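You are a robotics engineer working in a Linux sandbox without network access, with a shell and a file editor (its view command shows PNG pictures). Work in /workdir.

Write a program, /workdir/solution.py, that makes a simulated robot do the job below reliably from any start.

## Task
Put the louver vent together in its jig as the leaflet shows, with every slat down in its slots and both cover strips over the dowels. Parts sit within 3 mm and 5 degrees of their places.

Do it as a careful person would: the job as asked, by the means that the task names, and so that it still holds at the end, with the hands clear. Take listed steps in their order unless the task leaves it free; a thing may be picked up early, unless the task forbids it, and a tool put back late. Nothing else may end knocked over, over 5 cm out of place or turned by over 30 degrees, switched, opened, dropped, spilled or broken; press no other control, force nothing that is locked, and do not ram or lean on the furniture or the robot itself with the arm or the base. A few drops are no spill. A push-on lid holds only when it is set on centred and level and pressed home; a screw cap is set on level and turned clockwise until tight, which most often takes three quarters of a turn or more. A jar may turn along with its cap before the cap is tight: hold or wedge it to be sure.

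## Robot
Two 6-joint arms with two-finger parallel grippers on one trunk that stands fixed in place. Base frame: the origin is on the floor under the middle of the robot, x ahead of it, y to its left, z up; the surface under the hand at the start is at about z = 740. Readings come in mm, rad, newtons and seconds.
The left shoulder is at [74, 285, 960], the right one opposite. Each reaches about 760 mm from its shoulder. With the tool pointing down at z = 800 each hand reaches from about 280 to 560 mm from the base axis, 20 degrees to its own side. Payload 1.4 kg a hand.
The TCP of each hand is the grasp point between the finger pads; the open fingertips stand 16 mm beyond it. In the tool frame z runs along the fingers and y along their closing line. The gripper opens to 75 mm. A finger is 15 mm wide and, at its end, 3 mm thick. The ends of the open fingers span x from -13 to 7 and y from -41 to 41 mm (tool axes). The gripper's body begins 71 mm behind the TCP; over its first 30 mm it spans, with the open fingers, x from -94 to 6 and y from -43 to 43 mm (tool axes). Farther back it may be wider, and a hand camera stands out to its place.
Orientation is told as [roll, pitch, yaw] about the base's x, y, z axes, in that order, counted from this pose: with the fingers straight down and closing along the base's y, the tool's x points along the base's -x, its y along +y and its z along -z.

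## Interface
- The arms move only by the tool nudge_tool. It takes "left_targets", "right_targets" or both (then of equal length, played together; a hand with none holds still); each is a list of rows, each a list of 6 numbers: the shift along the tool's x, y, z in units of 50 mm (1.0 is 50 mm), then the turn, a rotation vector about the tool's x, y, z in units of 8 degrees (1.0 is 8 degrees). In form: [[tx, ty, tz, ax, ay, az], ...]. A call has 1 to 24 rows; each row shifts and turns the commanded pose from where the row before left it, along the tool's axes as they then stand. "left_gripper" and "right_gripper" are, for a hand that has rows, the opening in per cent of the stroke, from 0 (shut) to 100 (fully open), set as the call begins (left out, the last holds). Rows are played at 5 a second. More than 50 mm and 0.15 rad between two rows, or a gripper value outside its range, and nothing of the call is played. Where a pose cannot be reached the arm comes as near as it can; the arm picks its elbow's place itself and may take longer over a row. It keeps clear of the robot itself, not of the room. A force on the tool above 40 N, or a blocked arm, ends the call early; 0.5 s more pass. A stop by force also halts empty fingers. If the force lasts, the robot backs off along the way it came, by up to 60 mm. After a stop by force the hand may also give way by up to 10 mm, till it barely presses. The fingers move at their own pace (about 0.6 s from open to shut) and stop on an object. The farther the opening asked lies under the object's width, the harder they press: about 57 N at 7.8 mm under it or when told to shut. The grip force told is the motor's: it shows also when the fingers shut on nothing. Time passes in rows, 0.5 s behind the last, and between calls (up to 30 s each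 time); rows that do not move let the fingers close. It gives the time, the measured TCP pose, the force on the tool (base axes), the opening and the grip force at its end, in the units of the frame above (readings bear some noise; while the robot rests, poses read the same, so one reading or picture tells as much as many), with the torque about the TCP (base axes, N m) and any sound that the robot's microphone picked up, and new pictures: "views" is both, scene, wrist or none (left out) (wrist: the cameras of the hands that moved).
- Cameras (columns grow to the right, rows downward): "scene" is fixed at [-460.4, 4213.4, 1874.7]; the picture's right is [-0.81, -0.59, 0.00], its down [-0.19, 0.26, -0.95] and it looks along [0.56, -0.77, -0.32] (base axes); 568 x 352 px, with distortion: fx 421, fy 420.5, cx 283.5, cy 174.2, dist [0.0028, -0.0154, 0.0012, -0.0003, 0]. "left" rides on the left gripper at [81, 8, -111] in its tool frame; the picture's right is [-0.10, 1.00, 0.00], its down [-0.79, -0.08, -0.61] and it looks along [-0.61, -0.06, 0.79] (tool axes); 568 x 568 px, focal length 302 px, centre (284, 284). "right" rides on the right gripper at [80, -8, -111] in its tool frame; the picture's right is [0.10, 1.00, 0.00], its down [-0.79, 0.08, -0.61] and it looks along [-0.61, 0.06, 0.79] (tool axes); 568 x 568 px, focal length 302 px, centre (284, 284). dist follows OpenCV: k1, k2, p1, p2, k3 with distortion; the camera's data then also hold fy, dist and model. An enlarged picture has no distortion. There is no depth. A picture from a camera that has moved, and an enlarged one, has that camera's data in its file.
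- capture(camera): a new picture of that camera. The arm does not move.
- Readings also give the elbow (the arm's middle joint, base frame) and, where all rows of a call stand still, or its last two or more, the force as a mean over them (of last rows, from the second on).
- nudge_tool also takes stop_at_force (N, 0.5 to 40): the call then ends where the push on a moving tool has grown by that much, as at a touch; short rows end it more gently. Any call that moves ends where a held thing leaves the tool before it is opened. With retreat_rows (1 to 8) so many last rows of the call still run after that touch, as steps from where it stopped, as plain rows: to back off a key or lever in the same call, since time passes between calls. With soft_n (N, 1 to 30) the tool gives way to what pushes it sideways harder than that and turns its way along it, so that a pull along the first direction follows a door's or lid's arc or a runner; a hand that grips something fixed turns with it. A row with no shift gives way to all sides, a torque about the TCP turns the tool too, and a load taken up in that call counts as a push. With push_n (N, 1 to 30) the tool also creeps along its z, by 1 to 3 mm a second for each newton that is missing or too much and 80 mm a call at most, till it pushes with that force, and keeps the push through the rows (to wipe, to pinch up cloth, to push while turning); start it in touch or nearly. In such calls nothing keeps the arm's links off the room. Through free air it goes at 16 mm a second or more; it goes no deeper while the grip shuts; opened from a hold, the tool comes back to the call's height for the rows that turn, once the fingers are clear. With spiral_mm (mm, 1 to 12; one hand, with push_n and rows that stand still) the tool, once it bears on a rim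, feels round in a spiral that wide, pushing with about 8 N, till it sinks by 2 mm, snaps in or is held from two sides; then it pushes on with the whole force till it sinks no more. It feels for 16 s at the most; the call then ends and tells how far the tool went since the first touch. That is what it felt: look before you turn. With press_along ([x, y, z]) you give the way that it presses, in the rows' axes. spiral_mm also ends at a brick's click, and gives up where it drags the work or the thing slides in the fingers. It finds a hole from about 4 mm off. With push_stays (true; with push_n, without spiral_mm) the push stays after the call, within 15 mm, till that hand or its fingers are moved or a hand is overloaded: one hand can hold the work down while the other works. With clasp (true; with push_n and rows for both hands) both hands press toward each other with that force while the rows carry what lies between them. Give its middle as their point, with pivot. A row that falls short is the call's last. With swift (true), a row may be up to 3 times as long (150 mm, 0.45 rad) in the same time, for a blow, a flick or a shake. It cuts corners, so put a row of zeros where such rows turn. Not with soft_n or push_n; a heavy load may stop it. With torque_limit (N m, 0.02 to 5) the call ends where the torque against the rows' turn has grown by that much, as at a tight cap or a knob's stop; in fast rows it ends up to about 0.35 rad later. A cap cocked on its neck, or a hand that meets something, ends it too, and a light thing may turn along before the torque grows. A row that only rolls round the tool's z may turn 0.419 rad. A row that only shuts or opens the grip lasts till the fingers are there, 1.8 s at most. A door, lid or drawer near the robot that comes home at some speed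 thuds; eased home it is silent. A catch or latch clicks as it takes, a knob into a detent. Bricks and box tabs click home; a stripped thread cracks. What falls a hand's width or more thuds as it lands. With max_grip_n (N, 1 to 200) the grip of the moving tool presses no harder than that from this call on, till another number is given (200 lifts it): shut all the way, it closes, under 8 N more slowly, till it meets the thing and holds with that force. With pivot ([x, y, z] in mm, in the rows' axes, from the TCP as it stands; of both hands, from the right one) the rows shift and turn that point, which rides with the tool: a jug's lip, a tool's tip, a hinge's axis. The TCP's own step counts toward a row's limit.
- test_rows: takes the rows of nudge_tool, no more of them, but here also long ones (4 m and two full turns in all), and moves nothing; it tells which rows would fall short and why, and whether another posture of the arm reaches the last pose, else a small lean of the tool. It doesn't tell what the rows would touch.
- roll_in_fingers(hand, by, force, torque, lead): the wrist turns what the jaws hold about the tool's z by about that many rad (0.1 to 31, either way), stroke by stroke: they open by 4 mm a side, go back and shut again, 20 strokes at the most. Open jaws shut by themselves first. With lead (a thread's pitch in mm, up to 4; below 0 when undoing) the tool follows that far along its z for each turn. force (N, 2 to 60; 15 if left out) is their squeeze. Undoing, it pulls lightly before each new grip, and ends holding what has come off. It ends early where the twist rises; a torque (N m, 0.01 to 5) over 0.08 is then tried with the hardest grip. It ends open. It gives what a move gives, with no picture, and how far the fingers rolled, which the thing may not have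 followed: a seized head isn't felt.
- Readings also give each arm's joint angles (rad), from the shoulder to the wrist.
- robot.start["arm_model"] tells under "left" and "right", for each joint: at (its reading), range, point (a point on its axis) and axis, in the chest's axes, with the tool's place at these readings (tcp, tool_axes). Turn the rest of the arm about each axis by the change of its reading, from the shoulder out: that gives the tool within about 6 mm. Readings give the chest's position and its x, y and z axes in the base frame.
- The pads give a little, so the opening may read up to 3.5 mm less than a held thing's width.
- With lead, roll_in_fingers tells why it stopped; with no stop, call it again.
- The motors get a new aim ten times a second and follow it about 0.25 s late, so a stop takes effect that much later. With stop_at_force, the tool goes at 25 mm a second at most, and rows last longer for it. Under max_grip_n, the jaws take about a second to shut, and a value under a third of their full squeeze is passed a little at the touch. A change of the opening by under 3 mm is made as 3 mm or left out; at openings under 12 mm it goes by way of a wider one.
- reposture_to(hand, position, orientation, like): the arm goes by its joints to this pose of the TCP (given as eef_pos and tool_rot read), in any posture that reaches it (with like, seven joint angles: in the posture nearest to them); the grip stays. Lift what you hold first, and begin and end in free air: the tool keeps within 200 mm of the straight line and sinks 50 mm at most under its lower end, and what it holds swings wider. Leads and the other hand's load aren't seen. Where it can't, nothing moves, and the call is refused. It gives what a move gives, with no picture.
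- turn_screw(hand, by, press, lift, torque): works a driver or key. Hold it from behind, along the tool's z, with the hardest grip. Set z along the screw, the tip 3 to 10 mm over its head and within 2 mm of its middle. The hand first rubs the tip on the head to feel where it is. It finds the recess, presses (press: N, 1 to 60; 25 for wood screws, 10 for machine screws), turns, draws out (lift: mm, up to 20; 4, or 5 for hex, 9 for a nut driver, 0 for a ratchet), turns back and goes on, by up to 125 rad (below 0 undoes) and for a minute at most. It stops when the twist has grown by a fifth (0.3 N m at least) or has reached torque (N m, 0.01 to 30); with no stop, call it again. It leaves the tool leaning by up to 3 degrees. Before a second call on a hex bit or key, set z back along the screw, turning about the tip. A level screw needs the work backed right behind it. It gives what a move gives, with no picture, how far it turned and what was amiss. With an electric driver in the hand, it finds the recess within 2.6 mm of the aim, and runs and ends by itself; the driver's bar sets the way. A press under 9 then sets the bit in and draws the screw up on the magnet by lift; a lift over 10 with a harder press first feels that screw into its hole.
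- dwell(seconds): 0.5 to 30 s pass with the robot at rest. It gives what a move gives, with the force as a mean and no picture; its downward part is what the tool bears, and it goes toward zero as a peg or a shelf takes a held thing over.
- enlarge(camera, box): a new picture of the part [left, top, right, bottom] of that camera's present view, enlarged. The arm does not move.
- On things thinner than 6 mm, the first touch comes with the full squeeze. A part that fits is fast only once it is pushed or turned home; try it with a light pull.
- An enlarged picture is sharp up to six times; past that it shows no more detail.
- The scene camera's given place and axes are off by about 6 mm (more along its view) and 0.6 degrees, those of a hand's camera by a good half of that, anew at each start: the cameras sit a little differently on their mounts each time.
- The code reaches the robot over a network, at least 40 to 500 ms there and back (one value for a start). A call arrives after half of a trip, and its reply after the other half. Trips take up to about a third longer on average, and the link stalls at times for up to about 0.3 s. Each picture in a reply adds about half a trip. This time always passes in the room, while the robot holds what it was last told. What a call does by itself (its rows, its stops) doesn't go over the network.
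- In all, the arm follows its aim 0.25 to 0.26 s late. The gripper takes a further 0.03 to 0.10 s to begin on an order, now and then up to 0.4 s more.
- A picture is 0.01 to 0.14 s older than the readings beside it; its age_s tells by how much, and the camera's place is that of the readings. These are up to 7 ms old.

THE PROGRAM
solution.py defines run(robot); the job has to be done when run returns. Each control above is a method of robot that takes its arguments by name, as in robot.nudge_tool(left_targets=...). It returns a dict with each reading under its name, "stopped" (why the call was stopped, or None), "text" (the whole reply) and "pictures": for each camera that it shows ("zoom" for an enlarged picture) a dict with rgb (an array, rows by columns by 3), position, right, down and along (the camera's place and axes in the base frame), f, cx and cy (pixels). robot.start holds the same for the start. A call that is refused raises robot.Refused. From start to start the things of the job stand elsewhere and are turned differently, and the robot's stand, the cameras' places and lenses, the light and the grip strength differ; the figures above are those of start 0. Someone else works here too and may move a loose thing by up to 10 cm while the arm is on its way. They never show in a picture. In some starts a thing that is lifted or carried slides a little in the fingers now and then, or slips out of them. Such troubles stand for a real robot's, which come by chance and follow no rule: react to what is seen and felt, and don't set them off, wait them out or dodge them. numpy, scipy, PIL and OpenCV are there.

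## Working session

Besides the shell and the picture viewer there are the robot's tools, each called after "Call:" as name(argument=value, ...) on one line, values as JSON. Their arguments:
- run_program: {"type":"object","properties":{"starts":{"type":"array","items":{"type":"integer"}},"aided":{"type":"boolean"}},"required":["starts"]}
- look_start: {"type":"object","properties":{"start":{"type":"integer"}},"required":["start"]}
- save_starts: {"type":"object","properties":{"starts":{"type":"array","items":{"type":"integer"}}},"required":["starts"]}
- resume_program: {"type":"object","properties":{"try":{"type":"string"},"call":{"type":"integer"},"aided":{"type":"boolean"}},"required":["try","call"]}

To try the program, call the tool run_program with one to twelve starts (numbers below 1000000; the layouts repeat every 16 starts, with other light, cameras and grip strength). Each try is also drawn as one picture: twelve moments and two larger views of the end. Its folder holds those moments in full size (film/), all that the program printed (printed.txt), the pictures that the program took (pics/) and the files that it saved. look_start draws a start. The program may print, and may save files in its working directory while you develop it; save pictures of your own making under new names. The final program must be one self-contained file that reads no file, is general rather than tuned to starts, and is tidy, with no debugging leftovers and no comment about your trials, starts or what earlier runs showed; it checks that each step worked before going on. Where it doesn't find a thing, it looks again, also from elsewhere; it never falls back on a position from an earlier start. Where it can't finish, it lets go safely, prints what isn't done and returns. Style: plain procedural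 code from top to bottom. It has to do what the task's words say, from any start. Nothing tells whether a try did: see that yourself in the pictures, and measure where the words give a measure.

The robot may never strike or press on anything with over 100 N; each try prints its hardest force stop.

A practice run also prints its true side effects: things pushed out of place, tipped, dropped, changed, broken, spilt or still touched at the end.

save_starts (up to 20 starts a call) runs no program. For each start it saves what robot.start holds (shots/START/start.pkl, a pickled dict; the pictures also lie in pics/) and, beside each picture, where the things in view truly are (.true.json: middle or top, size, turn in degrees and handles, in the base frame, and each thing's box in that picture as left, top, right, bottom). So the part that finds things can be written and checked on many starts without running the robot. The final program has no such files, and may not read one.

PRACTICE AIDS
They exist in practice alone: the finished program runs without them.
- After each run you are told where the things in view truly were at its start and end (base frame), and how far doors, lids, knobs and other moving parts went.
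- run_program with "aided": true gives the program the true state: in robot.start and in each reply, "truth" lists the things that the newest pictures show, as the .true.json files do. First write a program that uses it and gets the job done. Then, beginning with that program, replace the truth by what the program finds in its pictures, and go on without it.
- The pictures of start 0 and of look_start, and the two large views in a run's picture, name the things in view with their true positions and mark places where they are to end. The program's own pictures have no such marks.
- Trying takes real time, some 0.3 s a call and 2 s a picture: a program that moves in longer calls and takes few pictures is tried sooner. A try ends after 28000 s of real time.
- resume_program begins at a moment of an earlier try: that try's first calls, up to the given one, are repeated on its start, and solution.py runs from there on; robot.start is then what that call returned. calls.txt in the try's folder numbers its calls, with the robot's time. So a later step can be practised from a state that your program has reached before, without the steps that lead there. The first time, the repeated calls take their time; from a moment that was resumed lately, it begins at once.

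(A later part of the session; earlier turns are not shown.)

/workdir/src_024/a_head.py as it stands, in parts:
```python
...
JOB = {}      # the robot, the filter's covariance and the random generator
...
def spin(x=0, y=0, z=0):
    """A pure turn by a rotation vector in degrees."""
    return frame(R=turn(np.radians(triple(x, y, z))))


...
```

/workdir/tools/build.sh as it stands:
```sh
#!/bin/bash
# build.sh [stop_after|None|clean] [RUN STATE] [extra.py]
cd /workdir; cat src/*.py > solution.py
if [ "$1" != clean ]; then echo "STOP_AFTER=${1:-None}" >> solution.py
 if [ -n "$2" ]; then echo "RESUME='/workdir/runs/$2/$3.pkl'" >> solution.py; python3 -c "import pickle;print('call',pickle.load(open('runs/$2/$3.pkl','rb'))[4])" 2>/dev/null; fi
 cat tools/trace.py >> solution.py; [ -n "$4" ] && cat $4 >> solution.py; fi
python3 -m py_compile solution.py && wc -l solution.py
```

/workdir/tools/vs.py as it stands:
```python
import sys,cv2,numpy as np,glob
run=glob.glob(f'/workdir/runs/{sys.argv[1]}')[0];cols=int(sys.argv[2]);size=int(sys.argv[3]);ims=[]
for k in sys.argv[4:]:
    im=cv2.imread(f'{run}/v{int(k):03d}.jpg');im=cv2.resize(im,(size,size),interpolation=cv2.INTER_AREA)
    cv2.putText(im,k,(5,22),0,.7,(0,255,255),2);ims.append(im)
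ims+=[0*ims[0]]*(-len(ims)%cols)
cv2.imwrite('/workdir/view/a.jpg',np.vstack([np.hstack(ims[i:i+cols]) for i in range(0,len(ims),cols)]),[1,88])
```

```bash
cd /workdir && cat src/e_motion.py src/f_views.py
```

```text
# ---------------------------------------------------------------- keeping clear
# An arm is a set of balls, rows of centre and radius, and what it holds is a set of points.

JOINT_MM = np.array([450, 400, 300, 200, 170, 130])    # about how far each joint moves the hand per rad
LINK = 48.0                                            # radius of the arm's links


def finger_balls(width):
    rows = []
    for z in (14.5, 10, 5, -1, -8, -16, -25, -35, -46):
        back, thick = (np.interp(-z, -FINGER[:, 0], FINGER[:, k]) for k in (1, 2))
        r = max(thick, 3) / 2
        for x in np.linspace(back + r, FINGER_FRONT - r, 4):
            rows += [(x, side * (width / 2 + r), z, r) for side in (-1, 1)]
    return np.array(rows)


def balls(hand, a, width, load=None):
    """The arm's balls in the room at the joint readings a; load is a kind and its pose in the hand."""
    T, points, axes = true_pose(hand, a)
    own = [finger_balls(width), PALM_BALLS]
    if load:
        edges = MODEL[load[0]]['edges']
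        own.append(np.pad(put(load[1], edges[::len(edges) // 90 + 1, :3]), ((0, 0), (0, 1))))
    own = np.vstack(own)
    shoulder, elbow, bend, wrist = (points[..., k, :] for k in (1, 2, 3, 4))
    links = [p + t * (q - p) for p, q in ((shoulder, elbow), (elbow, bend)) for t in np.linspace(0, 1, 5)]
    links += [wrist + t * axes[..., 4, :] for t in (-45, 0, 45)]
    centres = np.concatenate([np.stack(links, -2), put(T, own[:, :3])], -2)
    radii = np.broadcast_to(np.r_[np.full(len(links), LINK), own[:, 3]], centres.shape[:-1])
    return np.concatenate([centres, radii[..., None]], -1)


def load_of(hand):
    name = ARM[hand]['holds']
    return (NODE[name]['kind'], NODE[name]['T']) if name else None


def present_balls(hand, loaded=True):
    return balls(hand, ARM[hand]['angles'], ARM[hand]['width'], load_of(hand) if loaded else None)


def obstacles(but=()):
    names = [n for n in things() if n not in but and NODE[n]['parent'] not in HANDS]
    return [(pose(n), NODE[n]['kind']) for n in names] + [(np.eye(4), 'mast')]


def clearance(arm, bodies, others=None):
    """The least distance of each set of balls from the table, the bodies and the other arm's balls."""
    flat = arm.reshape(-1, 4)
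    least = flat[:, 2] - TABLE
    for T, kind in bodies:
        model = MODEL[kind]
        local = (flat[:, :3] - T[:3, 3]) @ T[:3, :3]
        x, y, z = (np.abs(local) - model['half']).T
        near = np.flatnonzero(np.maximum(np.maximum(x, y), z) - flat[:, 3] < 45)
        planes = model['solids'].transpose(1, 0, 2)
        outside = (planes[..., :3] @ local[near].T + planes[..., 3:]).max(0).min(0)
        least[near] = np.minimum(least[near], outside)
    if others is not None:
        middle, extent = others[:, :3].mean(0), np.ptp(others[:, :3], axis=0)
        near = np.flatnonzero((np.abs(flat[:, :3] - middle) < extent + 160).all(1))
        wary = np.where((flat[near, 3:] == LINK) | (others[:, 3] == LINK), 20 + JOB['shyness'], 3)
        least[near] = np.minimum(least[near], (cdist(flat[near, :3], others[:, :3]) - others[:, 3] - wary).min(1))
    return (least - flat[:, 3]).reshape(arm.shape[:-1]).min(-1)


def point_clearance(points, bodies):
    return clearance(np.concatenate([points, 0 * points[..., :1]], -1), bodies)


def headroom():
    """How high an arm keeps over the table on its way; higher while a thing may lie anywhere."""
    return 50 if all(known(name) for name in NODE) else 85


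def over_bench(points):
    """How far points lie inside the rectangle of the bench on which the things were found."""
    low, high = JOB['bench']
    return np.minimum(points - low, high - points)[..., :2].min(-1)


def postures_between(hand, start, goal, wide, count=300):
    """Random postures near the way between two; in half of them the tool keeps the tilt of the nearer end."""
    rng = JOB['rng']
    along = np.clip(rng.uniform(-0.25, 1.25, (count, 1)), 0, 1)
    T, end = (true_pose(hand, start + t * (goal - start))[0] for t in (along, np.round(along)))
    M = T @ inv(end)
    yaw = np.degrees(np.arctan2(M[:, 1, 0] - M[:, 0, 1], M[:, 0, 0] + M[:, 1, 1]))
    T[::2, :3, :3] = (spin(z=yaw) @ end)[::2, :3, :3]
    T[:, :3, 3] += rng.normal((0, 0, 50), 45, (count, 3)) * (wide, wide, min(wide + 0.3, 1.3))
    a, room = solve(hand, T @ spin(*rng.normal(0, (6, 6, 12), (count, 3)).T * wide))
    return a[room > 0]


def find_path(hand, goal, width, margin):
    """Joint readings to pass through on a free way to the goal, or None."""
    start = ARM[hand]['angles']
    bodies, others, load = obstacles(), present_balls(OTHER[hand]), load_of(hand)

    def distances(a):
        arms = balls(hand, a, width, load)
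        apart = [clearance(arms, bodies, others), clearance(arms, []) - headroom(), own_room(hand, a) + margin - 5,
                 clearance(arms - (0, 0, 0.6 * margin, 0), bodies)]    # an arm on its way hangs low
        if load:
            apart += [over_bench((true_pose(hand, a)[0] @ load[1])[:, :3, 3]),
                      clearance(arms[:, arms[0, :, 3] == 0], [(np.eye(4), 'beam')])]
        return np.array(apart).T

    def spare(a):
        """Near the two ends of the way the arm may be as close to things, and as low, as it is there."""
        from_ends = np.linalg.norm((a[:, None] - (start, goal)) * JOINT_MM, axis=2)
        return (distances(a) - np.minimum((at_ends - 3 + from_ends[..., None] * margin / 100).min(1), margin)).min(1)

    def free(a, b):
        return spare(np.linspace(a, b, int(np.linalg.norm((a - b) * JOINT_MM) / 18) + 3)).min() > 0

    nodes = np.array([start, goal])
    at_ends = distances(nodes)
    if free(start, goal):
        return nodes
    for wide in (0.4, 1, 1.6, 2.5):
        nodes = np.vstack([nodes, postures_between(hand, start, goal, wide)])
        room = spare(nodes)
        nodes, room = nodes[room > 0], np.minimum(room[room > 0], 25)
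        apart = cdist(nodes * JOINT_MM, nodes * JOINT_MM) + 1
        height = np.maximum(true_pose(hand, nodes)[0][:, 2, 3] - TABLE - 100, 0)
        costs = apart * (1 + apart / (4 * (room + room[:, None]) + 120) + (height + height[:, None]) / 300)
        checked = np.zeros(costs.shape, bool)
        for _ in range(60):
            before, way = dijkstra(costs, indices=1, return_predecessors=True)[1], [0]
            while way[-1] > 1 or len(way) == 1:
                way.append(before[way[-1]])
            if way[-1] < 0:
                break
            for i, j in zip(way, way[1:]):
                if not checked[i, j] and not free(nodes[i], nodes[j]):
                    costs[i, j] = costs[j, i] = 0
                checked[i, j] = True
            if costs[way[:-1], way[1:]].all():
                for k in way[1:-1]:
                    if free(nodes[way[way.index(k) - 1]], nodes[way[way.index(k) + 1]]):
                        way.remove(k)
                return nodes[way]
    return None


# ---------------------------------------------------------------- moving
# The joints are soft and stick. A wobble that dies away leaves them in the middle of their
# friction, and what then remains between command and reading is kept as the arm's bias.

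class Setback(Exception):
    """A step did not work out; the part is looked at and planned for afresh."""


class DeadEnd(Exception):
    """The job cannot go on."""


PADS = shift(-3, 0, 8)
WOBBLE = np.radians([0.6, 1, -1.3, 1, 0.9, 0.9])    # at each joint, a good deal more than its friction holds


def command_for(hand, a):
    T, bias = forward(hand, a)[0], ARM[hand]['bias']
    return frame(T[..., :3, 3] + bias[:3], turn(bias[3:]) @ T[..., :3, :3])


def within_range(hand, a, spare):
    """Joint readings kept off their ends. An arm stretched too far is drawn straight in toward its shoulder."""
    bend = np.maximum(0.1 + 2 * spare - a[..., 2:3], 0)
    return np.clip(a + bend * (0, -0.49, 1, -0.51, 0, 0), ARM[hand]['low'] + spare, ARM[hand]['high'] - spare)


def within_reach(hand, T):
    return true_pose(hand, within_range(hand, solve(hand, T)[0], 0.08))[0]


def play(hand, commands, width=None, **options):
    """Send poses to an arm, each drawn back to within its reach. False if it did not get through."""
    arm = ARM[hand]
    commands = forward(hand, within_range(hand, angles(hand, np.array(commands))[0], 0.02))[0]
    if width is not None:
        options[hand + '_gripper'] = float(np.clip(100 * width / STROKE, 0, 100))
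    while len(commands):
        rows = []
        while len(commands) and len(rows) < 24:
            row = untwist(inv(arm['command']) @ commands[0]) / spread(50, 8)
            size = max(np.linalg.norm(row[:3]), np.linalg.norm(row[3:]), 0.98) / 0.98
            rows.append((row / size).tolist())
            arm['command'] = arm['command'] @ twist(row / size * spread(50, 8))
            arm['trail'].append(arm['command'])
            commands = commands[int(size == 1):]
        reply = JOB['robot'].nudge_tool(**{hand + '_targets': rows}, **options)
        take_reading(reply)
        if reply['stopped'] or 'out of reach' in reply['text']:
            reached = np.argmin([np.dot(gap(T, arm['read']), (1, 3)) for T in arm['trail'][-len(rows):]])
            del arm['trail'][reached - len(rows):]
            arm.update(command=arm['read'], jammed=any(part in reply['text'] for part in ("robot's body", 'other arm')))
            JOB['shyness'] += 3 * arm['jammed']
            return False
    return True


def back_out(hand):
    """Take an arm that has come too near the robot itself a little way back along the way it came."""
    arm, way = ARM[hand], [ARM[hand]['command']]
    while arm['trail'] and np.dot(gap(way[-1], arm['read']), (1, 3)) < 50:
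        way.append(arm['trail'].pop())
    arm['jammed'] = False
    play(hand, way[1:] + way[-1:] * 2)
    arm['command'] = command_for(hand, arm['angles'])


def between(A, B, mm):
    """Poses along the straight way from A to B, at most mm apart at a hand's length from the tool."""
    far, degrees = gap(A, B)
    count = int(max(far, 3 * degrees) / mm) + 1
    return A @ twist(untwist(inv(A) @ B) * np.arange(1, count + 1)[:, None] / count)


def aims(hand, T, push):
    """Joint aims so far beyond the true pose T that the pads press there with this force, and the
    strain of it: from 1 on the robot would call the arm blocked or keep it from its own body."""
    a = solve(hand, T)[0]
    there, points, axes = forward(hand, a)
    beyond = (np.cross((T @ PADS)[..., None, :3, 3] - points, push) * axes).sum(-1) / 1000 / STIFFNESS
    far = np.linalg.norm((forward(hand, a + beyond)[0] - there)[..., :3, 3], axis=-1)
    near = np.minimum(own_room(hand, a), 0) - own_room(hand, a + beyond)
    return a + beyond, np.max([far / 215, np.abs(beyond).max(-1) / 0.36, 1 + near / 30], 0)


def glide(hand, poses, mm=10, jiggle=0, shake=0, push=(0, 0, 0)):
    """Take the tool straight through true poses by mm a row, jiggling on the way and wobbling at the end.

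    With push, the pads press with that force on the way, or with as much of it as the arm can give."""
    commands = [ARM[hand]['command']]
    for T in poses:
        options = (aims(hand, T, np.multiply(push, share)) for share in np.linspace(1, 0, 21))
        a = next(a for a, strain in options if strain <= 1)
        commands.extend(between(commands[-1], command_for(hand, a), mm))
    fading = np.linspace(max(shake, jiggle), 0, 2 + int(11 * max(shake, jiggle)))
    sizes = np.r_[np.full(len(commands) - 1, jiggle), fading]
    a = angles(hand, np.array(commands[1:] + commands[-1:] * len(fading)))[0]
    if not play(hand, forward(hand, a + np.outer(sizes * (-1) ** np.arange(len(a)), WOBBLE))[0]):
        raise Setback('the arm was stopped')


def settle(hand, T, mm=10, within=1.0):
    """Bring the tool to rest at a true pose in free air."""
    arm, before = ARM[hand], ARM[hand]['bias']
    for count in range(4):
        glide(hand, [T], mm, shake=1)
        turned = Rotation.from_matrix(arm['command'][:3, :3] @ arm['read'][:3, :3].T).as_rotvec()
        bias = np.r_[(arm['command'] - arm['read'])[:3, 3], turned]
        arm['bias'] = arm['bias'] + (bias - arm['bias']) * (0.6 if count else 1)
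        far, degrees = gap(pose(hand), T)
        if far < within * (1 + count / 4) and degrees < 0.4 * within:
            return
    if far > 4 + 2 * within:
        arm['bias'] = before
        raise Setback('the hand did not get to its place')


def set_grip(hand, width):
    play(hand, [ARM[hand]['command']] * 5, width)


def park(hand):
    """Fold an arm and swing it out to its side, as far as there is room."""
    swing = np.array([60, 45, 30, 10, 80]) * np.sign(ARM[hand]['base'][1])
    T = frame(ARM[hand]['base'] + 965 * UP) @ spin(z=swing) @ shift(x=235) @ spin(y=185)
    T = T[np.argmax(clearance(balls(hand, solve(hand, T)[0], STROKE, load_of(hand)), obstacles()) > 30)]
    if gap(pose(hand), T)[0] > 30:
        go(hand, T, first=False)


def go(hand, T, width=None, first=True):
    """Take the tool through free air to a true pose. An empty arm that is in the way makes room."""
    arm, other = ARM[hand], OTHER[hand]
    if arm['jammed']:
        back_out(hand)
    goal = solve(hand, within_reach(hand, T))[0]
    widest = max(arm['width'], width or 0)
    crowded = clearance(balls(hand, goal, widest, load_of(hand)), [], present_balls(other)) < 30
    can_park = first and not ARM[other]['holds']
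    way = None if crowded and can_park else find_path(hand, goal, widest, 26)
    if way is None and can_park:
        park(other)
        return go(hand, T, width, False)
    for margin in (16, 9):
        way = find_path(hand, goal, widest, margin) if way is None else way
    if way is None:
        raise Setback('there is no free way')
    along = np.r_[0, np.cumsum(np.linalg.norm(np.diff(way, axis=0) * JOINT_MM, axis=1) + 1e-6)]
    count = int(along[-1] / (20 if arm['holds'] else 28)) + 4
    pace = np.minimum(np.minimum(np.arange(count), np.arange(count)[::-1]) + 1, 4)
    stations = np.cumsum(pace) / pace.sum() * along[-1]
    a = np.array([np.interp(stations, along, column) for column in way.T]).T
    if not play(hand, command_for(hand, np.vstack([a, a[-1:], a[-1:]])), width):
        raise Setback('the arm was stopped')


# ---------------------------------------------------------------- looking

SURVEY = {    # tool positions and their roll, pitch and yaw in degrees; together they show the whole bench
    'left': [(310, 100, 960, 0, 0, 0), (450, 130, 935, 0, -5, -10), (420, 170, 940, 0, 10, 55),
             (440, 330, 950, 0, 5, -65), (450, 380, 940, 0, 5, 60), (390, 470, 940, 0, 0, 20),
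             (310, 420, 965, 0, 5, 0)],
    'right': [(310, -30, 950, 0, -3, 20), (430, -150, 935, 0, 5, 85), (440, -380, 940, 0, 10, 75),
              (480, -260, 935, 0, -5, 0), (415, -300, 940, 0, 10, -55), (285, -270, 960, 0, 10, 0)]}


def take_view(hand):
    take_reading(JOB['robot'].dwell(seconds=0.5))
    return make_view(hand, JOB['robot'].capture(camera=hand)['pictures'][hand])


def close_view(view, points):
    """The same view enlarged round these points, where that gains much."""
    seen = put(inv(pose(view['hand'] + ' camera')), points)
    pixels, size = project(view, seen[in_picture(view, seen)]), len(view['log'])
    side = max(np.ptp(pixels, axis=0).max() + 50, size / 4) if len(pixels) else size
    if side > 0.6 * size:
        return []
    corner = np.clip((pixels.min(0) + pixels.max(0) - side) / 2, 0, size - side).astype(int)
    reply = JOB['robot'].enlarge(camera=view['hand'], box=[*corner.tolist(), *(corner + int(side)).tolist()])
    return [make_view(view['hand'], reply['pictures']['zoom'])]


def marks(name, T=None):
    """Some points on the edges of a thing, in the room."""
    edges = MODEL[NODE[name]['kind']]['edges']
    return put(pose(name) if T is None else T, edges[::len(edges) // 40 + 1, :3])


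def choose_view(hand, targets, axes, shun=()):
    """The free tool pose that best shows these sets of points, across the axes and away from the shunned places."""
    rng, count, mount = JOB['rng'], 12000, NODE[hand + ' camera']['T']
    everything = np.vstack(targets)
    middle = (everything.min(0) + everything.max(0)) / 2
    C = (frame(middle) @ spin(z=rng.uniform(-180, 180, count)) @ spin(x=rng.uniform(115, 180, count))
         @ spin(z=rng.normal(0, 25, count)) @ shift(z=-rng.uniform(170, 520, count))
         @ spin(rng.uniform(-30, 0, count), rng.normal(0, 12, count)))
    a, room = solve(hand, C @ inv(mount))
    a = np.vstack([ARM[hand]['angles'], a[room > 2]])
    T = true_pose(hand, a)[0]
    C, lens = T @ mount, dict(f=302, centre=284, log=range(568), horizon=0.25)
    seen = [put(inv(C), points) for points in targets]
    inside = [in_picture(lens, points, 25) for points in seen]
    score = np.mean([2 * np.log(shown.mean(1) + 0.05) - np.log(np.maximum(np.linalg.norm(points, axis=2).mean(1), 220))
                     for points, shown in zip(seen, inside)], 0)
    score -= np.linalg.norm((a - a[0]) * JOINT_MM, axis=1) / 5000
    score += np.log(1.1 - (unit(C[:, :3, 3] - middle) @ np.transpose(axes)) ** 2).sum(1) / 2
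    for eye in shun:
        score -= np.exp(-np.linalg.norm(C[:, :3, 3] - eye, axis=1) / 120)
    ranked, free, others = np.argsort(-score), [], present_balls(OTHER[hand])
    while len(ranked) and len(free) < 120:
        batch, ranked = ranked[:300], ranked[300:]
        arms = balls(hand, a[batch], ARM[hand]['width'])
        free.extend(batch[(clearance(arms, obstacles()) > 28) & (clearance(arms, [], others) > 35)
                          & (clearance(arms, []) > headroom())])
    if not free:
        raise Setback('there is no free view')
    bodies = bodies_in_room(hand, own=False) + [(frame(ball[:3]), 'link', 0) for ball in others[2:13]]
    cuts = np.cumsum([len(points) for points in targets])[:-1]
    for k in free:
        clear = np.split(~hidden(C[k, :3, 3], everything, bodies + hand_bodies(T[k], 0, True)), cuts)
        score[k] += np.mean([2 * np.log((open_ & shown[k]).mean() + 0.05) for open_, shown in zip(clear, inside)])
    return T[max(free, key=lambda k: score[k])]


def view_of(hand, targets, axes, shun=()):
    go(hand, choose_view(hand, targets, axes, shun), 0)
    return take_view(hand)


def neighbours(name, view):
    """Fit what lies round a thing, which fixes the camera's place."""
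    names = [n for n in things() if n not in (name, 'leaflet', 'comb', 'block')]
    register(view, [n for n in names if NODE[n]['kind'] != 'dowel' and NODE[n]['parent'] not in HANDS])
    measure_all(view, names)


def survey_views(hand, stray=0):
    """Views from the survey's poses, or from poses that stray from them. One that is not free is left out."""
    views = []
    for x, y, z, *turns in SURVEY[hand]:
        T = frame((x, y, z), Rotation.from_euler('xyz', turns, degrees=True).as_matrix()) @ spin(y=180)
        T = within_reach(hand, T @ twist(stray * JOB['rng'].uniform(-1, 1, 6) * spread((35, 35, 10), (8, 8, 20))))
        if clearance(balls(hand, solve(hand, T)[0], STROKE), obstacles()) > 25:
            with contextlib.suppress(Setback):
                go(hand, T, 0)
                views.append(take_view(hand))
    return views


def survey():
    """Look over the whole bench with both hands and find the things; look again for any that is missing."""
    views = {hand: survey_views(hand) for hand in HANDS}
    for hand in HANDS:
        if not any(map(sight_jig, views[hand])):
            take_reading(JOB['robot'].dwell(seconds=0.5))
            views[hand] = survey_views(hand, 1)
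            if not any(map(sight_jig, views[hand])):
                raise DeadEnd('the jig was not found')
    views = views['left'] + views['right']
    for view in views:
        measure_all(view)
    list_things()
    stiles = ['near stile', 'far stile']
    wanted = (['comb'], stiles, stiles, ['strip 1'], ['strip 2'], ['rail 1'], ['rail 2'], ['block'], ['leaflet'])
    for again in (False, True, True):
        if again and not all(known(name) for name in NODE):
            take_reading(JOB['robot'].dwell(seconds=0.5))
            for view in [view for hand in HANDS for view in survey_views(hand, 1)]:
                neighbours(None, view)
                views.append(view)
        for names in wanted:
            find([name for name in names if not known(name)], views, 0.35)
    JOB['bench'] = np.percentile(np.vstack([marks(name) for name in things()]), (0, 100), axis=0)
    take_reading(JOB['robot'].dwell(seconds=0.5))


def search(name):
    """Look for a lost thing round its last place, from several sides, and then all over the bench."""
    kind, last, views, eyes = NODE[name]['kind'], pose(name)[:3, 3], [], []
    area = triple(*grid(*np.linspace(-1, 1, 5)[None].repeat(2, 0), 0)) * (MODEL[kind]['half'][0] / 2 + 90)
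    area = area + (*last[:2], TABLE + 50)
    hands = sorted((h for h in HANDS if not ARM[h]['holds']), key=lambda h: np.linalg.norm(ARM[h]['base'] - last))
    methods = [level_guesses] * (kind not in ('slat', 'dowel')) + [fallen_guesses] * (kind in HANDLING)
    methods += [rolled_guesses] * ('stile' in kind or kind == 'rail')
    for count, least in enumerate((None, 0.62, 0.55, 0.5, 0.42)):
        if count < 4:
            hand = hands[-(count == 3)]
            fresh = [view_of(hand, [area], np.eye(3)[:2], eyes)]
            eyes.append(pose(hand + ' camera')[:3, 3])
        else:
            fresh = [view for hand in hands for view in survey_views(hand, 1)]
        for view in fresh:
            neighbours(name, view)
        views += fresh
        found = least and find([name], views, least, methods)
        take_reading(JOB['robot'].dwell(seconds=0.5))
        if found:
            return
    if kind in HANDLING or not JOB['missed']:
        raise DeadEnd(f'the {name} was not found')
    NODE[name]['known'] = True    # a holder that is nowhere else stands where it stood; the part has left it
    lose(JOB['missed'][-1])
```

```bash
cd /workdir && cat > /tmp/x401.py <<'E'
def AFTER_RESUME():
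    JOB['shaken']=True
    for s in JOB['seats']:
        if s['name'] and not s['leg']:
            s['leg']=dict(hand='left',name=s['name'],part=s['fit'],grasp=spin(y=180),release=54)
E
tools/build.sh 5 024_start401 sb0193 /tmp/x401.py
```

```text
call 193
2533 solution.py
```

Call:
resume_program(try="024_start401", call=193, aided=true)

```text
start 401: the program ran to its end; ended at 1067 s after 258 calls; force stops 0; side effects: none; picture: runs/025_start401/film.png
truly, at the start (base frame, mm): slotted stile middle [388.0, 331.0, 759.0], turned 0.0 degrees; short rail middle [480.0, -295.0, 759.0], turned -90.0 degrees; cover strip middle [405.0, 468.0, 746.0], turned 0.0 degrees; slotted stile middle [395.0, 394.0, 759.0], turned 0.0 degrees; short rail middle [558.0, -304.0, 759.0], turned 94.0 degrees; cover strip middle [498.0, 547.0, 746.0], turned -7.0 degrees; louver slat middle [202.0, -241.0, 766.0], turned 178.0 degrees; louver slat middle [230.0, -239.0, 766.0], turned 177.0 degrees; louver slat middle [258.0, -237.0, 766.0], turned 179.0 degrees; louver slat middle [285.0, -235.0, 766.0], turned 178.0 degrees; louver slat middle [313.0, -233.0, 766.0], turned 178.0 degrees; louver slat middle [341.0, -231.0, 766.0], turned 176.0 degrees; louver slat middle [369.0, -229.0, 766.0], turned 178.0 degrees; louver slat middle [397.0, -227.0, 766.0], turned 178.0 degrees; dowel middle [260.0, -426.0, 774.0], turned -112.0 degrees; dowel middle [302.0, -443.0, 774.0], turned -112.0 degrees
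truly, at the end (base frame, mm): slotted stile middle [259.0, 71.0, 771.0], turned -90.0 degrees; short rail middle [361.0, 220.0, 771.0], turned 0.0 degrees; cover strip middle [405.0, 468.0, 746.0], turned 0.0 degrees; slotted stile middle [462.0, 70.0, 771.0], turned -90.0 degrees; short rail middle [360.0, -79.0, 771.0], turned 0.0 degrees; cover strip middle [498.0, 547.0, 746.0], turned -7.0 degrees; louver slat middle [202.0, -241.0, 766.0], turned 178.0 degrees; louver slat middle [230.0, -239.0, 766.0], turned 177.0 degrees; louver slat middle [258.0, -237.0, 766.0], turned 179.0 degrees; louver slat middle [285.0, -235.0, 766.0], turned 178.0 degrees; louver slat middle [313.0, -233.0, 766.0], turned 178.0 degrees; louver slat middle [341.0, -231.0, 766.0], turned 176.0 degrees; louver slat middle [369.0, -229.0, 766.0], turned 178.0 degrees; louver slat middle [397.0, -227.0, 766.0], turned 178.0 degrees; dowel middle [462.0, 220.0, 781.0], turned 15.0 degrees; louver leaflet middle [724.0, 72.0, 873.0], turned -79.0 degrees
seated 5
```

```bash
cd /workdir && head -120 runs/025_start401/trace.txt | cut -c1-190
```

```text
[193] SEAT 2 left rail t=266 cpu=1
[194] LEG rail 2 left cost 0.1 tip [32.2 -0.1  2.3] z [-0.21, -0.01, -0.98] lift 0.0 rel 54
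[199]   settle l 4 [-2.1  0.6  1.3 -0.3 -0.5  0.1]
[204]   refit rail 2 True v [42, 43] moved [  3.8  -0.2  -5.9  -0.1 -12.6   0.4] tally [49, 59, 4, 6] [19, 19, 0, 0]
[204] SETBACK in put_in : the rail 2 had slid in the fingers
[205] LEG rail 2 left cost 7.9 tip [29.6 -0.   1.9] z [-0.42, -0.0, -0.91] stop [375.2 347.8 759. ] aloft False
[210]   refit rail 2 True v [44] moved [-0.2  0.1  0.   0.5 -0.1 -0. ] tally [35, 57, 8, 15]
[214]   grip l 56 -> 55.6 0.1N
[216]   off [ 44.9 233.2 -12.6 -42.1  48.3 -11.1] F 
[216] RESEAT 1 far stile t=319 cpu=5
[217]   off [ 0.  -0.5 -0.1  0.   0.5 -0.7] F 
[222]   refit far stile False v [46, 47] moved [0. 0. 0. 0. 0. 0.] tally [2, 13, 3, 15] [0, 0, 0, 0]
[227]   refit far stile False v [48, 49] moved [0. 0. 0. 0. 0. 0.] tally [25, 206, 2, 31] [0, 0, 0, 0]
[234]   refit far stile False v [50, 52] moved [0. 0. 0. 0. 0. 0.] tally [26, 206, 2, 31] [36, 152, 8, 32]
[234]   search ['far stile']
[241]   find ['far stile'] False [] v 53 54
[245]   find ['far stile'] True [('far stile', [429.0, 57.0, 781.0], -96)] v 53 55
[246]   off [  0.4 -26.6   8.7  -0.4 -49.3   9.6] F 
[246] SETBACK in check_seat : the far stile lies beside its seat
[247] LEG far stile right cost 12.3 tip [23.  -1.5  0. ] z [-0.21, -0.98, 0.0] open 58 askew 0 stop [508.1 -24.8 886.3] aloft True
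[251]   refit far stile True v [56] moved [ 1.1 -2.5 -3.2 -0.1  0.2  0.2] tally [40, 42, 3, 3]
[254]   refit far stile True v [57] moved [-2.5 -2.8 -0.3  0.2 -0.1 -0.5] tally [108, 151, 38, 47]
[256]   settle r 1 [-0.6  1.2 -0.6 -0.1 -0.2  0.2]
[258]   grip r 0 -> 37.6 56.8N
[262]   refit far stile True v [58] moved [-0.   1.3 -0.  -0.1  0.2 -0.3] tally [17, 20, 0, 0]
[263] LEG far stile right cost 9.2 tip [23.  -2.7  0.1] z [-0.2, -0.98, -0.0] stop [443.2  40.3 887.4] aloft True
[267]   settle r 3 [ 1.  -0.2 -0.2 -0.2  0.1  0.1]
[268] LEG far stile left cost 6.5 tip [-43.9  -0.   -3. ] z [-0.0, 0.0, -1.0] open 58 askew 0 lift 0.0 rel 54
[273]   refit far stile True v [60] moved [-1.   0.5 -0.1  0.1  0.   0.1] tally [65, 84, 12, 15]
[277]   grip l 0 -> 37.7 56.6N
[278]   grip r 58 -> 57.6 0.0N
[281]   refit far stile True v [61] moved [ 0.5  0.3 -1.2  0.2  0.3  0.2] tally [48, 58, 0, 0]
[282] LEG far stile left cost 0.4 tip [-44.3  -0.2  -2. ] z [0.01, -0.0, -1.0] lift 0.0 rel 54
[282]   park ['right']
[287]   settle l 2 [ 0.   1.2  0.4 -0.2  0.1  0.3]
[293]   refit far stile True v [62, 63] moved [ 0.2 -0.1  0.4 -0.4 -0.   0. ] tally [98, 122, 24, 32] [47, 58, 0, 0]
[296]   off [-0.   1.5  5.9 -0.   1.4  6. ] F [0.1, -0.1, 0.5]
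[297]   off [ 0.1  0.8 -0.5  0.1  0.4 -0.6] F [-1.2, -0.4, 0.1]
[302]   refit far stile True v [64, 65] moved [ 0.1  0.   0.1 -0.   0.1  0. ] tally [103, 122, 25, 29] [47, 57, 0, 0]
[302]   off [ 0.   0.8 -0.1  0.   0.7 -0.4] F [1.5, -0.4, 0.5]
[303]   grip l 54 -> 53.7 0.1N
[308]   refit far stile True v [66, 67] moved [ 0.1  0.7 -0.  -0.2  0.   0. ] tally [132, 152, 23, 29] [79, 96, 12, 15]
[308]   off [ 0.1  0.6  0.1  0.1  0.8 -0.1] F 
[308] RESEAT 1 near stile t=489 cpu=35
[309]   off [-0.2 -0.  -0.3 -0.2 -0.3 -0.5] F 
[315]   refit near stile True v [69, 71] moved [ 0.6  0.6 -0.2  0.1  0.   0.1] tally [125, 148, 20, 28] [20, 26, 14, 17]
[315]   off [-0.7 -0.2 -0.2 -0.7 -1.  -0.3] F 
[316]   off [ 44.  234.1 -12.5 -42.5  49.6 -11.9] F 
[316] LEG rail 2 left cost 0.2 tip [-0.7  0.  -1.3] z [-0.21, 0.0, -0.98] open 58 askew 0 lift 0.0 rel 54
[320]   refit rail 2 True v [72] moved [ 0.2 -0.1 -0.2  0.  -0.1 -0.1] tally [50, 55, 12, 15]
[322]   settle l 2 [-0.3  0.5 -1.3  0.1 -0.2  0.3]
[324]   grip l 0 -> 37.7 57.2N
[328]   refit rail 2 True v [73] moved [ 0.1 -0.  -1.1  0.1 -0.6  0.1] tally [12, 16, 0, 0]
[329] LEG rail 2 left cost 0.0 tip [-0.7  0.  -0.2] z [-0.22, -0.0, -0.98] lift 0.0 rel 54
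[338]   refit rail 2 True v [74, 75] moved [ 0.3  0.  -0.2 -0.6  0.6  0.1] tally [50, 62, 15, 24] [16, 17, 0, 0]
[341]   off [ 0.1 -0.5 14.3  0.1 -1.7 14.6] F [0.7, 1.2, -1.5]
[342]   off [ 0.4  0.3 -0.7  0.4 -0.4  0.2] F [-1.2, -0.4, 0.0]
[347]   refit rail 2 True v [76, 77] moved [ 0.1 -0.   0.1  0.1  0.2  0. ] tally [25, 36, 14, 21] [16, 17, 0, 0]
[347]   off [ 0.4  1.1 -0.6  0.4  0.4  0.1] F [0.7, -0.3, 0.4]
[348]   grip l 54 -> 53.7 0.0N
[353]   refit rail 2 True v [78, 79] moved [ 0.5  0.5 -0.4 -0.4 -0.  -0.2] tally [49, 65, 20, 28] [49, 60, 14, 18]
[353]   off [ 0.5  1.  -0.5  0.5  0.1 -0.3] F 
[353] SEAT 3 right rail t=572 cpu=40
[354] LEG rail 1 right cost 0.0 tip [-0.7  0.  -3. ] z [0.0, 0.0, -1.0] open 58 askew 0 lift 0.0 rel 54
[358]   refit rail 1 True v [80] moved [-0.3 -0.1  0.2  0.   0.1  0.1] tally [46, 49, 12, 12]
[362]   grip r 0 -> 37.7 57.1N
[366]   refit rail 1 True v [81] moved [ 0.  -0.  -0.6  0.  -0.5 -0.1] tally [16, 20, 0, 0]
[367] LEG rail 1 right cost 0.0 tip [-0.8  0.  -2.4] z [-0.01, -0.0, -1.0] lift 0.0 rel 54
[371]   settle r 2 [-0.2 -1.   0.3  0.2 -0.   0.3]
[377]   refit rail 1 True v [82, 83] moved [-0.2  0.1  0.   0.5  0.7  0.1] tally [49, 75, 15, 25] [18, 21, 0, 0]
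[380]   off [ 1.3 -1.3 15.4  1.3 -1.2 14.1] F [-0.2, -1.8, -1.5]
[381]   off [ 0.3  0.1 -0.3  0.3  0.9 -0.8] F [-1.8, -0.1, -0.6]
[386]   refit rail 1 True v [84, 85] moved [-0.3 -0.1  0.9 -0.1  0.2 -0. ] tally [30, 49, 15, 25] [17, 20, 0, 0]
[386]   off [ 1.   0.1  0.2  1.  -0.1  0.1] F [-0.6, 0.1, 0.6]
[387]   grip r 54 -> 53.7 0.0N
[392]   refit rail 1 True v [86, 87] moved [ 0.7  0.4 -0.1  0.1 -0.  -0. ] tally [43, 71, 17, 26] [44, 49, 11, 12]
[392]   off [ 0.6  0.5 -0.2  0.6  0.4  0. ] F 
[392] SEAT 4 far left dowel t=650 cpu=45
[393] LEG dowel 1 right cost 11.2 tip [15.   0.  -0.8] z [-0.97, 0.0, -0.26] open 30 askew 0 stop [ 409.4 -121.   922.6] aloft True
[398]   refit dowel 1 True v [89] moved [ 0.   0.  -0.  -0.  -0.2 -0.1] tally [23, 28, 4, 5]
[400]   settle r 2 [-0.9 -1.1 -0.   0.1  0.1 -0.1]
[402]   grip r 0 -> 8.3 57.0N
[405] LEG dowel 1 right cost 11.2 tip [15.   0.  -0.8] z [-0.97, 0.0, -0.26] stop [ 326.3 -115.   897.2] aloft True
[410] LEG dowel 1 left cost 6.1 tip [15.5  0.   2.8] z [-0.97, 0.0, 0.26] open 30 askew 0 lift 0.0 rel 26
[414]   refit dowel 1 True v [91] moved [ 0.2 -0.1 -0.1 -0.  -0.1  0.3] tally [12, 13, 0, 0]
[416]   settle l 2 [-0.2 -1.4  0.2  0.3  0.  -0.1]
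[418]   grip l 0 -> 8.3 56.6N
[419]   grip r 28 -> 28.4 0.0N
[421] LEG dowel 1 left cost 0.8 tip [15.5  0.   2.8] z [-0.97, 0.0, 0.26] lift 0.0 rel 24
[424]   settle l 1 [-0.7 -0.7  0.3 -0.1 -0.1  0. ]
[432]   refit dowel 1 True v [93, 95] moved [-2.3 -0.2  1.1  0.   1.2  0.1] tally [15, 20, 3, 3] [10, 11, 0, 0]
[435]   off [ 0.3  0.1 35.4  0.1  0.1 35.4] F [-0.6, -0.1, -0.9]
[436]   off [ 0.5 -0.1 33.5  0.4 -0.  33.5] F [-0.6, 0.0, 4.2]
[437]   off [ 0.3  0.7 34.1  0.2  0.6 34.1] F [-0.2, 0.5, -0.6]
[438]   off [ 0.2 -0.  29.8  0.2 -0.2 29.8] F [-0.2, -0.3, 9.0]
[439]   off [-0.1  0.6 30.8 -0.1  0.4 30.8] F [-0.2, -0.9, 0.4]
[440]   off [-0.3 -0.9 19.6  0.1 -0.9 19.6] F [-0.3, 0.2, 11.5]
[441]   off [ 0.5  1.4 20.8  0.4  1.  20.8] F [0.7, -0.7, -0.5]
[442]   off [-1.2 -1.2 -1.7 -0.6 -1.  -1.7] F [0.1, -0.3, 11.8]
[443]   off [-0.3  0.8 -0.7 -0.3  0.6 -0.7] F [-1.1, 0.5, 0.0]
[444]   grip l 24 -> 24.5 0.0N
[451]   refit dowel 1 True v [97, 99] moved [-0.4  0.5  0.3 -0.   0.3  0.1] tally [9, 12, 5, 6] [19, 23, 0, 0]
[451]   off [-0.4  0.5 -0.4 -0.1  0.5 -0.4] F 
[451] END 5 t=768 cpu=51 rss=261
```

```bash
cd /workdir && awk -F'[][]' '$2>=1020' runs/024_start403/trace.txt | cut -c1-190 | head -60; tools/build.sh None 024_start403 state17
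```

```text
[1021]   refit strip 1 True v [239, 240] moved [ 0.1 -0.1 -0.2  0.2 -0.  -0. ] tally [63, 87, 11, 11] [58, 72, 10, 16]
[1021]   off [ 0.1  0.1 -5.7  0.1  0.2 -5.5] F [0.5, 0.3, 1.8]
[1022]   grip l 49 -> 48.8 0.0N
[1028]   refit strip 1 True v [241, 243] moved [-0.3 -0.4 -0.5 -0.3 -0.1  0.1] tally [64, 98, 12, 14] [92, 108, 8, 14]
[1028]   off [-0.3 -0.7 -0.7 -0.3 -0.1 -0.3] F 
[1028] SEAT 17 near strip t=2119 cpu=205
[1029] LEG strip 2 left cost 15.7 tip [-156.5    0.     1.4] z [0.71, 0.0, -0.71] open 54 askew 29 lift 0.0 rel 50
[1033]   refit strip 2 True v [245] moved [-0.2 -0.4 -0.6 -0.   0.1 -0.2] tally [95, 111, 11, 18]
[1035]   settle l 2 [ 0.2 -0.5  1.   0.  -0.1 -0. ]
[1037]   grip l 0 -> 0.0 42.4N
[1038]   grip l 54 -> 53.5 0.0N
[1039] SETBACK in take : the fingers missed the strip 2
[1040]   search ['strip 2']
[1047]   find ['strip 2'] False [] v 246 247
[1051]   find ['strip 2'] True [('strip 2', [712.0, 115.0, 748.0], -86)] v 246 248
[1053] LEG strip 2 left cost 16.9 tip [-156.5    0.     1.4] z [0.71, 0.0, -0.71] open 54 askew 32 lift 0.0 rel 50
[1057]   refit strip 2 True v [250] moved [-0.1 -2.5  2.6 -0.3  0.4  0.2] tally [87, 100, 11, 17]
[1060]   settle l 3 [-0.3 -0.1  0.3  0.2  0.  -0.1]
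[1062]   grip l 0 -> 0.0 37.4N
[1063]   grip l 54 -> 54.5 0.0N
[1064] SETBACK in take : the fingers missed the strip 2
[1065]   search ['strip 2']
[1072]   find ['strip 2'] False [] v 251 252
[1076]   find ['strip 2'] False [] v 251 253
[1080]   find ['strip 2'] True [('strip 2', [717.0, 118.0, 747.0], 88)] v 251 254
[1082] SETBACK in next_leg : no way to take it was found
[1083]   search ['strip 2']
[1090]   find ['strip 2'] False [] v 255 256
[1094]   find ['strip 2'] False [] v 255 257
[1098]   find ['strip 2'] True [('strip 2', [717.0, 118.0, 747.0], 88)] v 255 258
[1100] SETBACK in next_leg : no way to take it was found
[1101]   search ['strip 2']
[1108]   find ['strip 2'] False [] v 259 260
[1112]   find ['strip 2'] False [] v 259 261
[1116]   find ['strip 2'] True [('strip 2', [716.0, 119.0, 747.0], 88)] v 259 262
[1118] SETBACK in next_leg : no way to take it was found
[1119]   search ['strip 2']
[1126]   find ['strip 2'] False [] v 263 264
[1130]   find ['strip 2'] True [('strip 2', [716.0, 119.0, 748.0], 88)] v 263 265
[1132] SETBACK in next_leg : no way to take it was found
[1133]   search ['strip 2']
[1140]   find ['strip 2'] False [] v 266 267
[1144]   find ['strip 2'] False [] v 266 268
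[1148]   find ['strip 2'] False [] v 266 269
[1190]   find ['strip 2'] True [('strip 2', [720.0, 119.0, 745.0], -92)] v 266 282
[1192] SETBACK in next_leg : no way to take it was found
[1193]   search ['strip 2']
[1200]   find ['strip 2'] False [] v 283 284
[1204]   find ['strip 2'] False [] v 283 285
[1208]   find ['strip 2'] False [] v 283 286
[1250]   find ['strip 2'] True [('strip 2', [718.0, 119.0, 747.0], 88)] v 283 299
[1252] SETBACK in next_leg : no way to take it was found
[1253]   search ['strip 2']
[1260]   find ['strip 2'] False [] v 300 301
[1264]   find ['strip 2'] True [('strip 2', [717.0, 118.0, 747.0], 88)] v 300 302
[1266] SETBACK in next_leg : no way to take it was found
[1267]   search ['strip 2']
[1274]   find ['strip 2'] False [] v 303 304
[1278]   find ['strip 2'] False [] v 303 305
[1282]   find ['strip 2'] True [('strip 2', [719.0, 120.0, 745.0], 88)] v 303 306
call 1028
2528 solution.py
```

Call:
resume_program(try="024_start403", call=1028, aided=true)

```text
start 403: the program ran to its end; ended at 2634 s after 97 calls; force stops 0; side effects: none; picture: runs/026_start403/film.png
truly, at the start (base frame, mm): slotted stile middle [510.0, 323.0, 759.0], turned 3.0 degrees; short rail middle [469.0, -478.0, 759.0], turned -2.0 degrees; cover strip middle [520.0, 453.0, 746.0], turned 0.0 degrees; slotted stile middle [506.0, 399.0, 759.0], turned -1.0 degrees; short rail middle [730.0, -306.0, 759.0], turned -146.0 degrees; cover strip middle [622.0, 582.0, 746.0], turned -163.0 degrees; louver slat middle [375.0, -218.0, 766.0], turned 90.0 degrees; louver slat middle [403.0, -219.0, 766.0], turned 179.0 degrees; louver slat middle [431.0, -220.0, 766.0], turned 90.0 degrees; louver slat middle [459.0, -221.0, 766.0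], turned 90.0 degrees; louver slat middle [487.0, -221.0, 766.0], turned 90.0 degrees; louver slat middle [515.0, -222.0, 766.0], turned 90.0 degrees; louver slat middle [543.0, -223.0, 766.0], turned 90.0 degrees; louver slat middle [571.0, -224.0, 766.0], turned 90.0 degrees; dowel middle [417.0, -356.0, 774.0], turned -93.0 degrees; dowel middle [462.0, -358.0, 774.0], turned -93.0 degrees
truly, at the end (base frame, mm): 
Not done near strip the strip 2 was not found
seated 17
```

```bash
cd /workdir && cat runs/026_start403/trace.txt | cut -c1-220 | head -60; ls runs/026_start403 | head -50
```

```text
[1028] SEAT 17 near strip t=1926 cpu=2
[1029] LEG strip 2 left cost 15.7 tip [-156.5    0.     1.4] z [0.71, 0.0, -0.71] open 54 askew 29 lift 0.0 rel 50
[1033]   refit strip 2 True v [245] moved [-0.2 -0.4 -0.8  0.   0.1 -0.2] tally [93, 111, 12, 18]
[1035]   settle l 2 [-0.4  1.2 -0.6 -0.4 -0.2  0.1]
[1037]   grip l 0 -> 0.0 29.3N
[1038]   grip l 54 -> 53.8 0.1N
[1039] SETBACK in take : the fingers missed the strip 2
[1040]   search ['strip 2']
[1047]   find ['strip 2'] False [] v 246 247
[1051]   find ['strip 2'] True [('strip 2', [722.0, 111.0, 747.0], 98)] v 246 248
[1053] LEG strip 2 left cost 15.7 tip [-156.5    0.     1.4] z [0.71, 0.0, -0.71] open 54 askew 29 lift 0.0 rel 50
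[1058]   refit strip 2 True v [250] moved [-1.1  3.8  1.3  0.2 -0.4  0.2] tally [75, 89, 11, 16]
[1061]   settle l 3 [ 0.4  1.  -1.7 -0.2 -0.1 -0. ]
[1063]   grip l 0 -> 0.0 42.6N
[1064]   grip l 54 -> 53.8 0.0N
[1065] SETBACK in take : the fingers missed the strip 2
[1066]   search ['strip 2']
[1073]   find ['strip 2'] False [] v 251 252
[1078]   find ['strip 2'] False [] v 251 253
[1082]   find ['strip 2'] False [] v 251 254
[1124]   find ['strip 2'] False [] v 251 267
[1125] END 17 t=2110 cpu=59 rss=520
calls.txt
film
film.png
find1047.pkl
find1051.pkl
find1073.pkl
find1078.pkl
find1082.pkl
find1124.pkl
log.pkl
pics
printed.txt
sb1039.pkl
sb1065.pkl
solution.py
state17.pkl
trace.txt
v245.jpg
v246.jpg
v247.jpg
v248.jpg
v250.jpg
v251.jpg
v252.jpg
v253.jpg
v254.jpg
```

```bash
cd /workdir && python3 tools/vs.py 026_start403 3 500 245 248 250 251 252 254; tail -3 runs/026_start403/calls.txt | cut -c1-200; cat tools/tm.py
```

```text
1123 2603.0 s dwell
1124 2603.2 s capture
1125 2634.3 s dwell
# tm.py RUN names lo hi : prints when things of these names truly stood somewhere new
exec(open('tools/dev.py').read()); exec(open('tools/replay.py').read())
import sys
L=load_log(sys.argv[1]);seen={}
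pat=sys.argv[2].split(',');lo=int(sys.argv[3]);hi=int(sys.argv[4]);tol=float(sys.argv[5]) if len(sys.argv)>5 else 2.5;n=0
for i,(_,k,q) in enumerate(L):
    for t in q.get('truth') or []:
        if any(p in t['name'] for p in pat):
            c=np.r_[t.get('centre',t.get('top')),t.get('yaw',0),t.get('tilt',0)];S=seen.setdefault(t['name'],[])
            if not S or np.abs(np.array(S)-c).max(1).min()>tol:
                S.append(c)
                if lo<=i<=hi and n<40: n+=1;print(i,t['name'],c.round().tolist())
```

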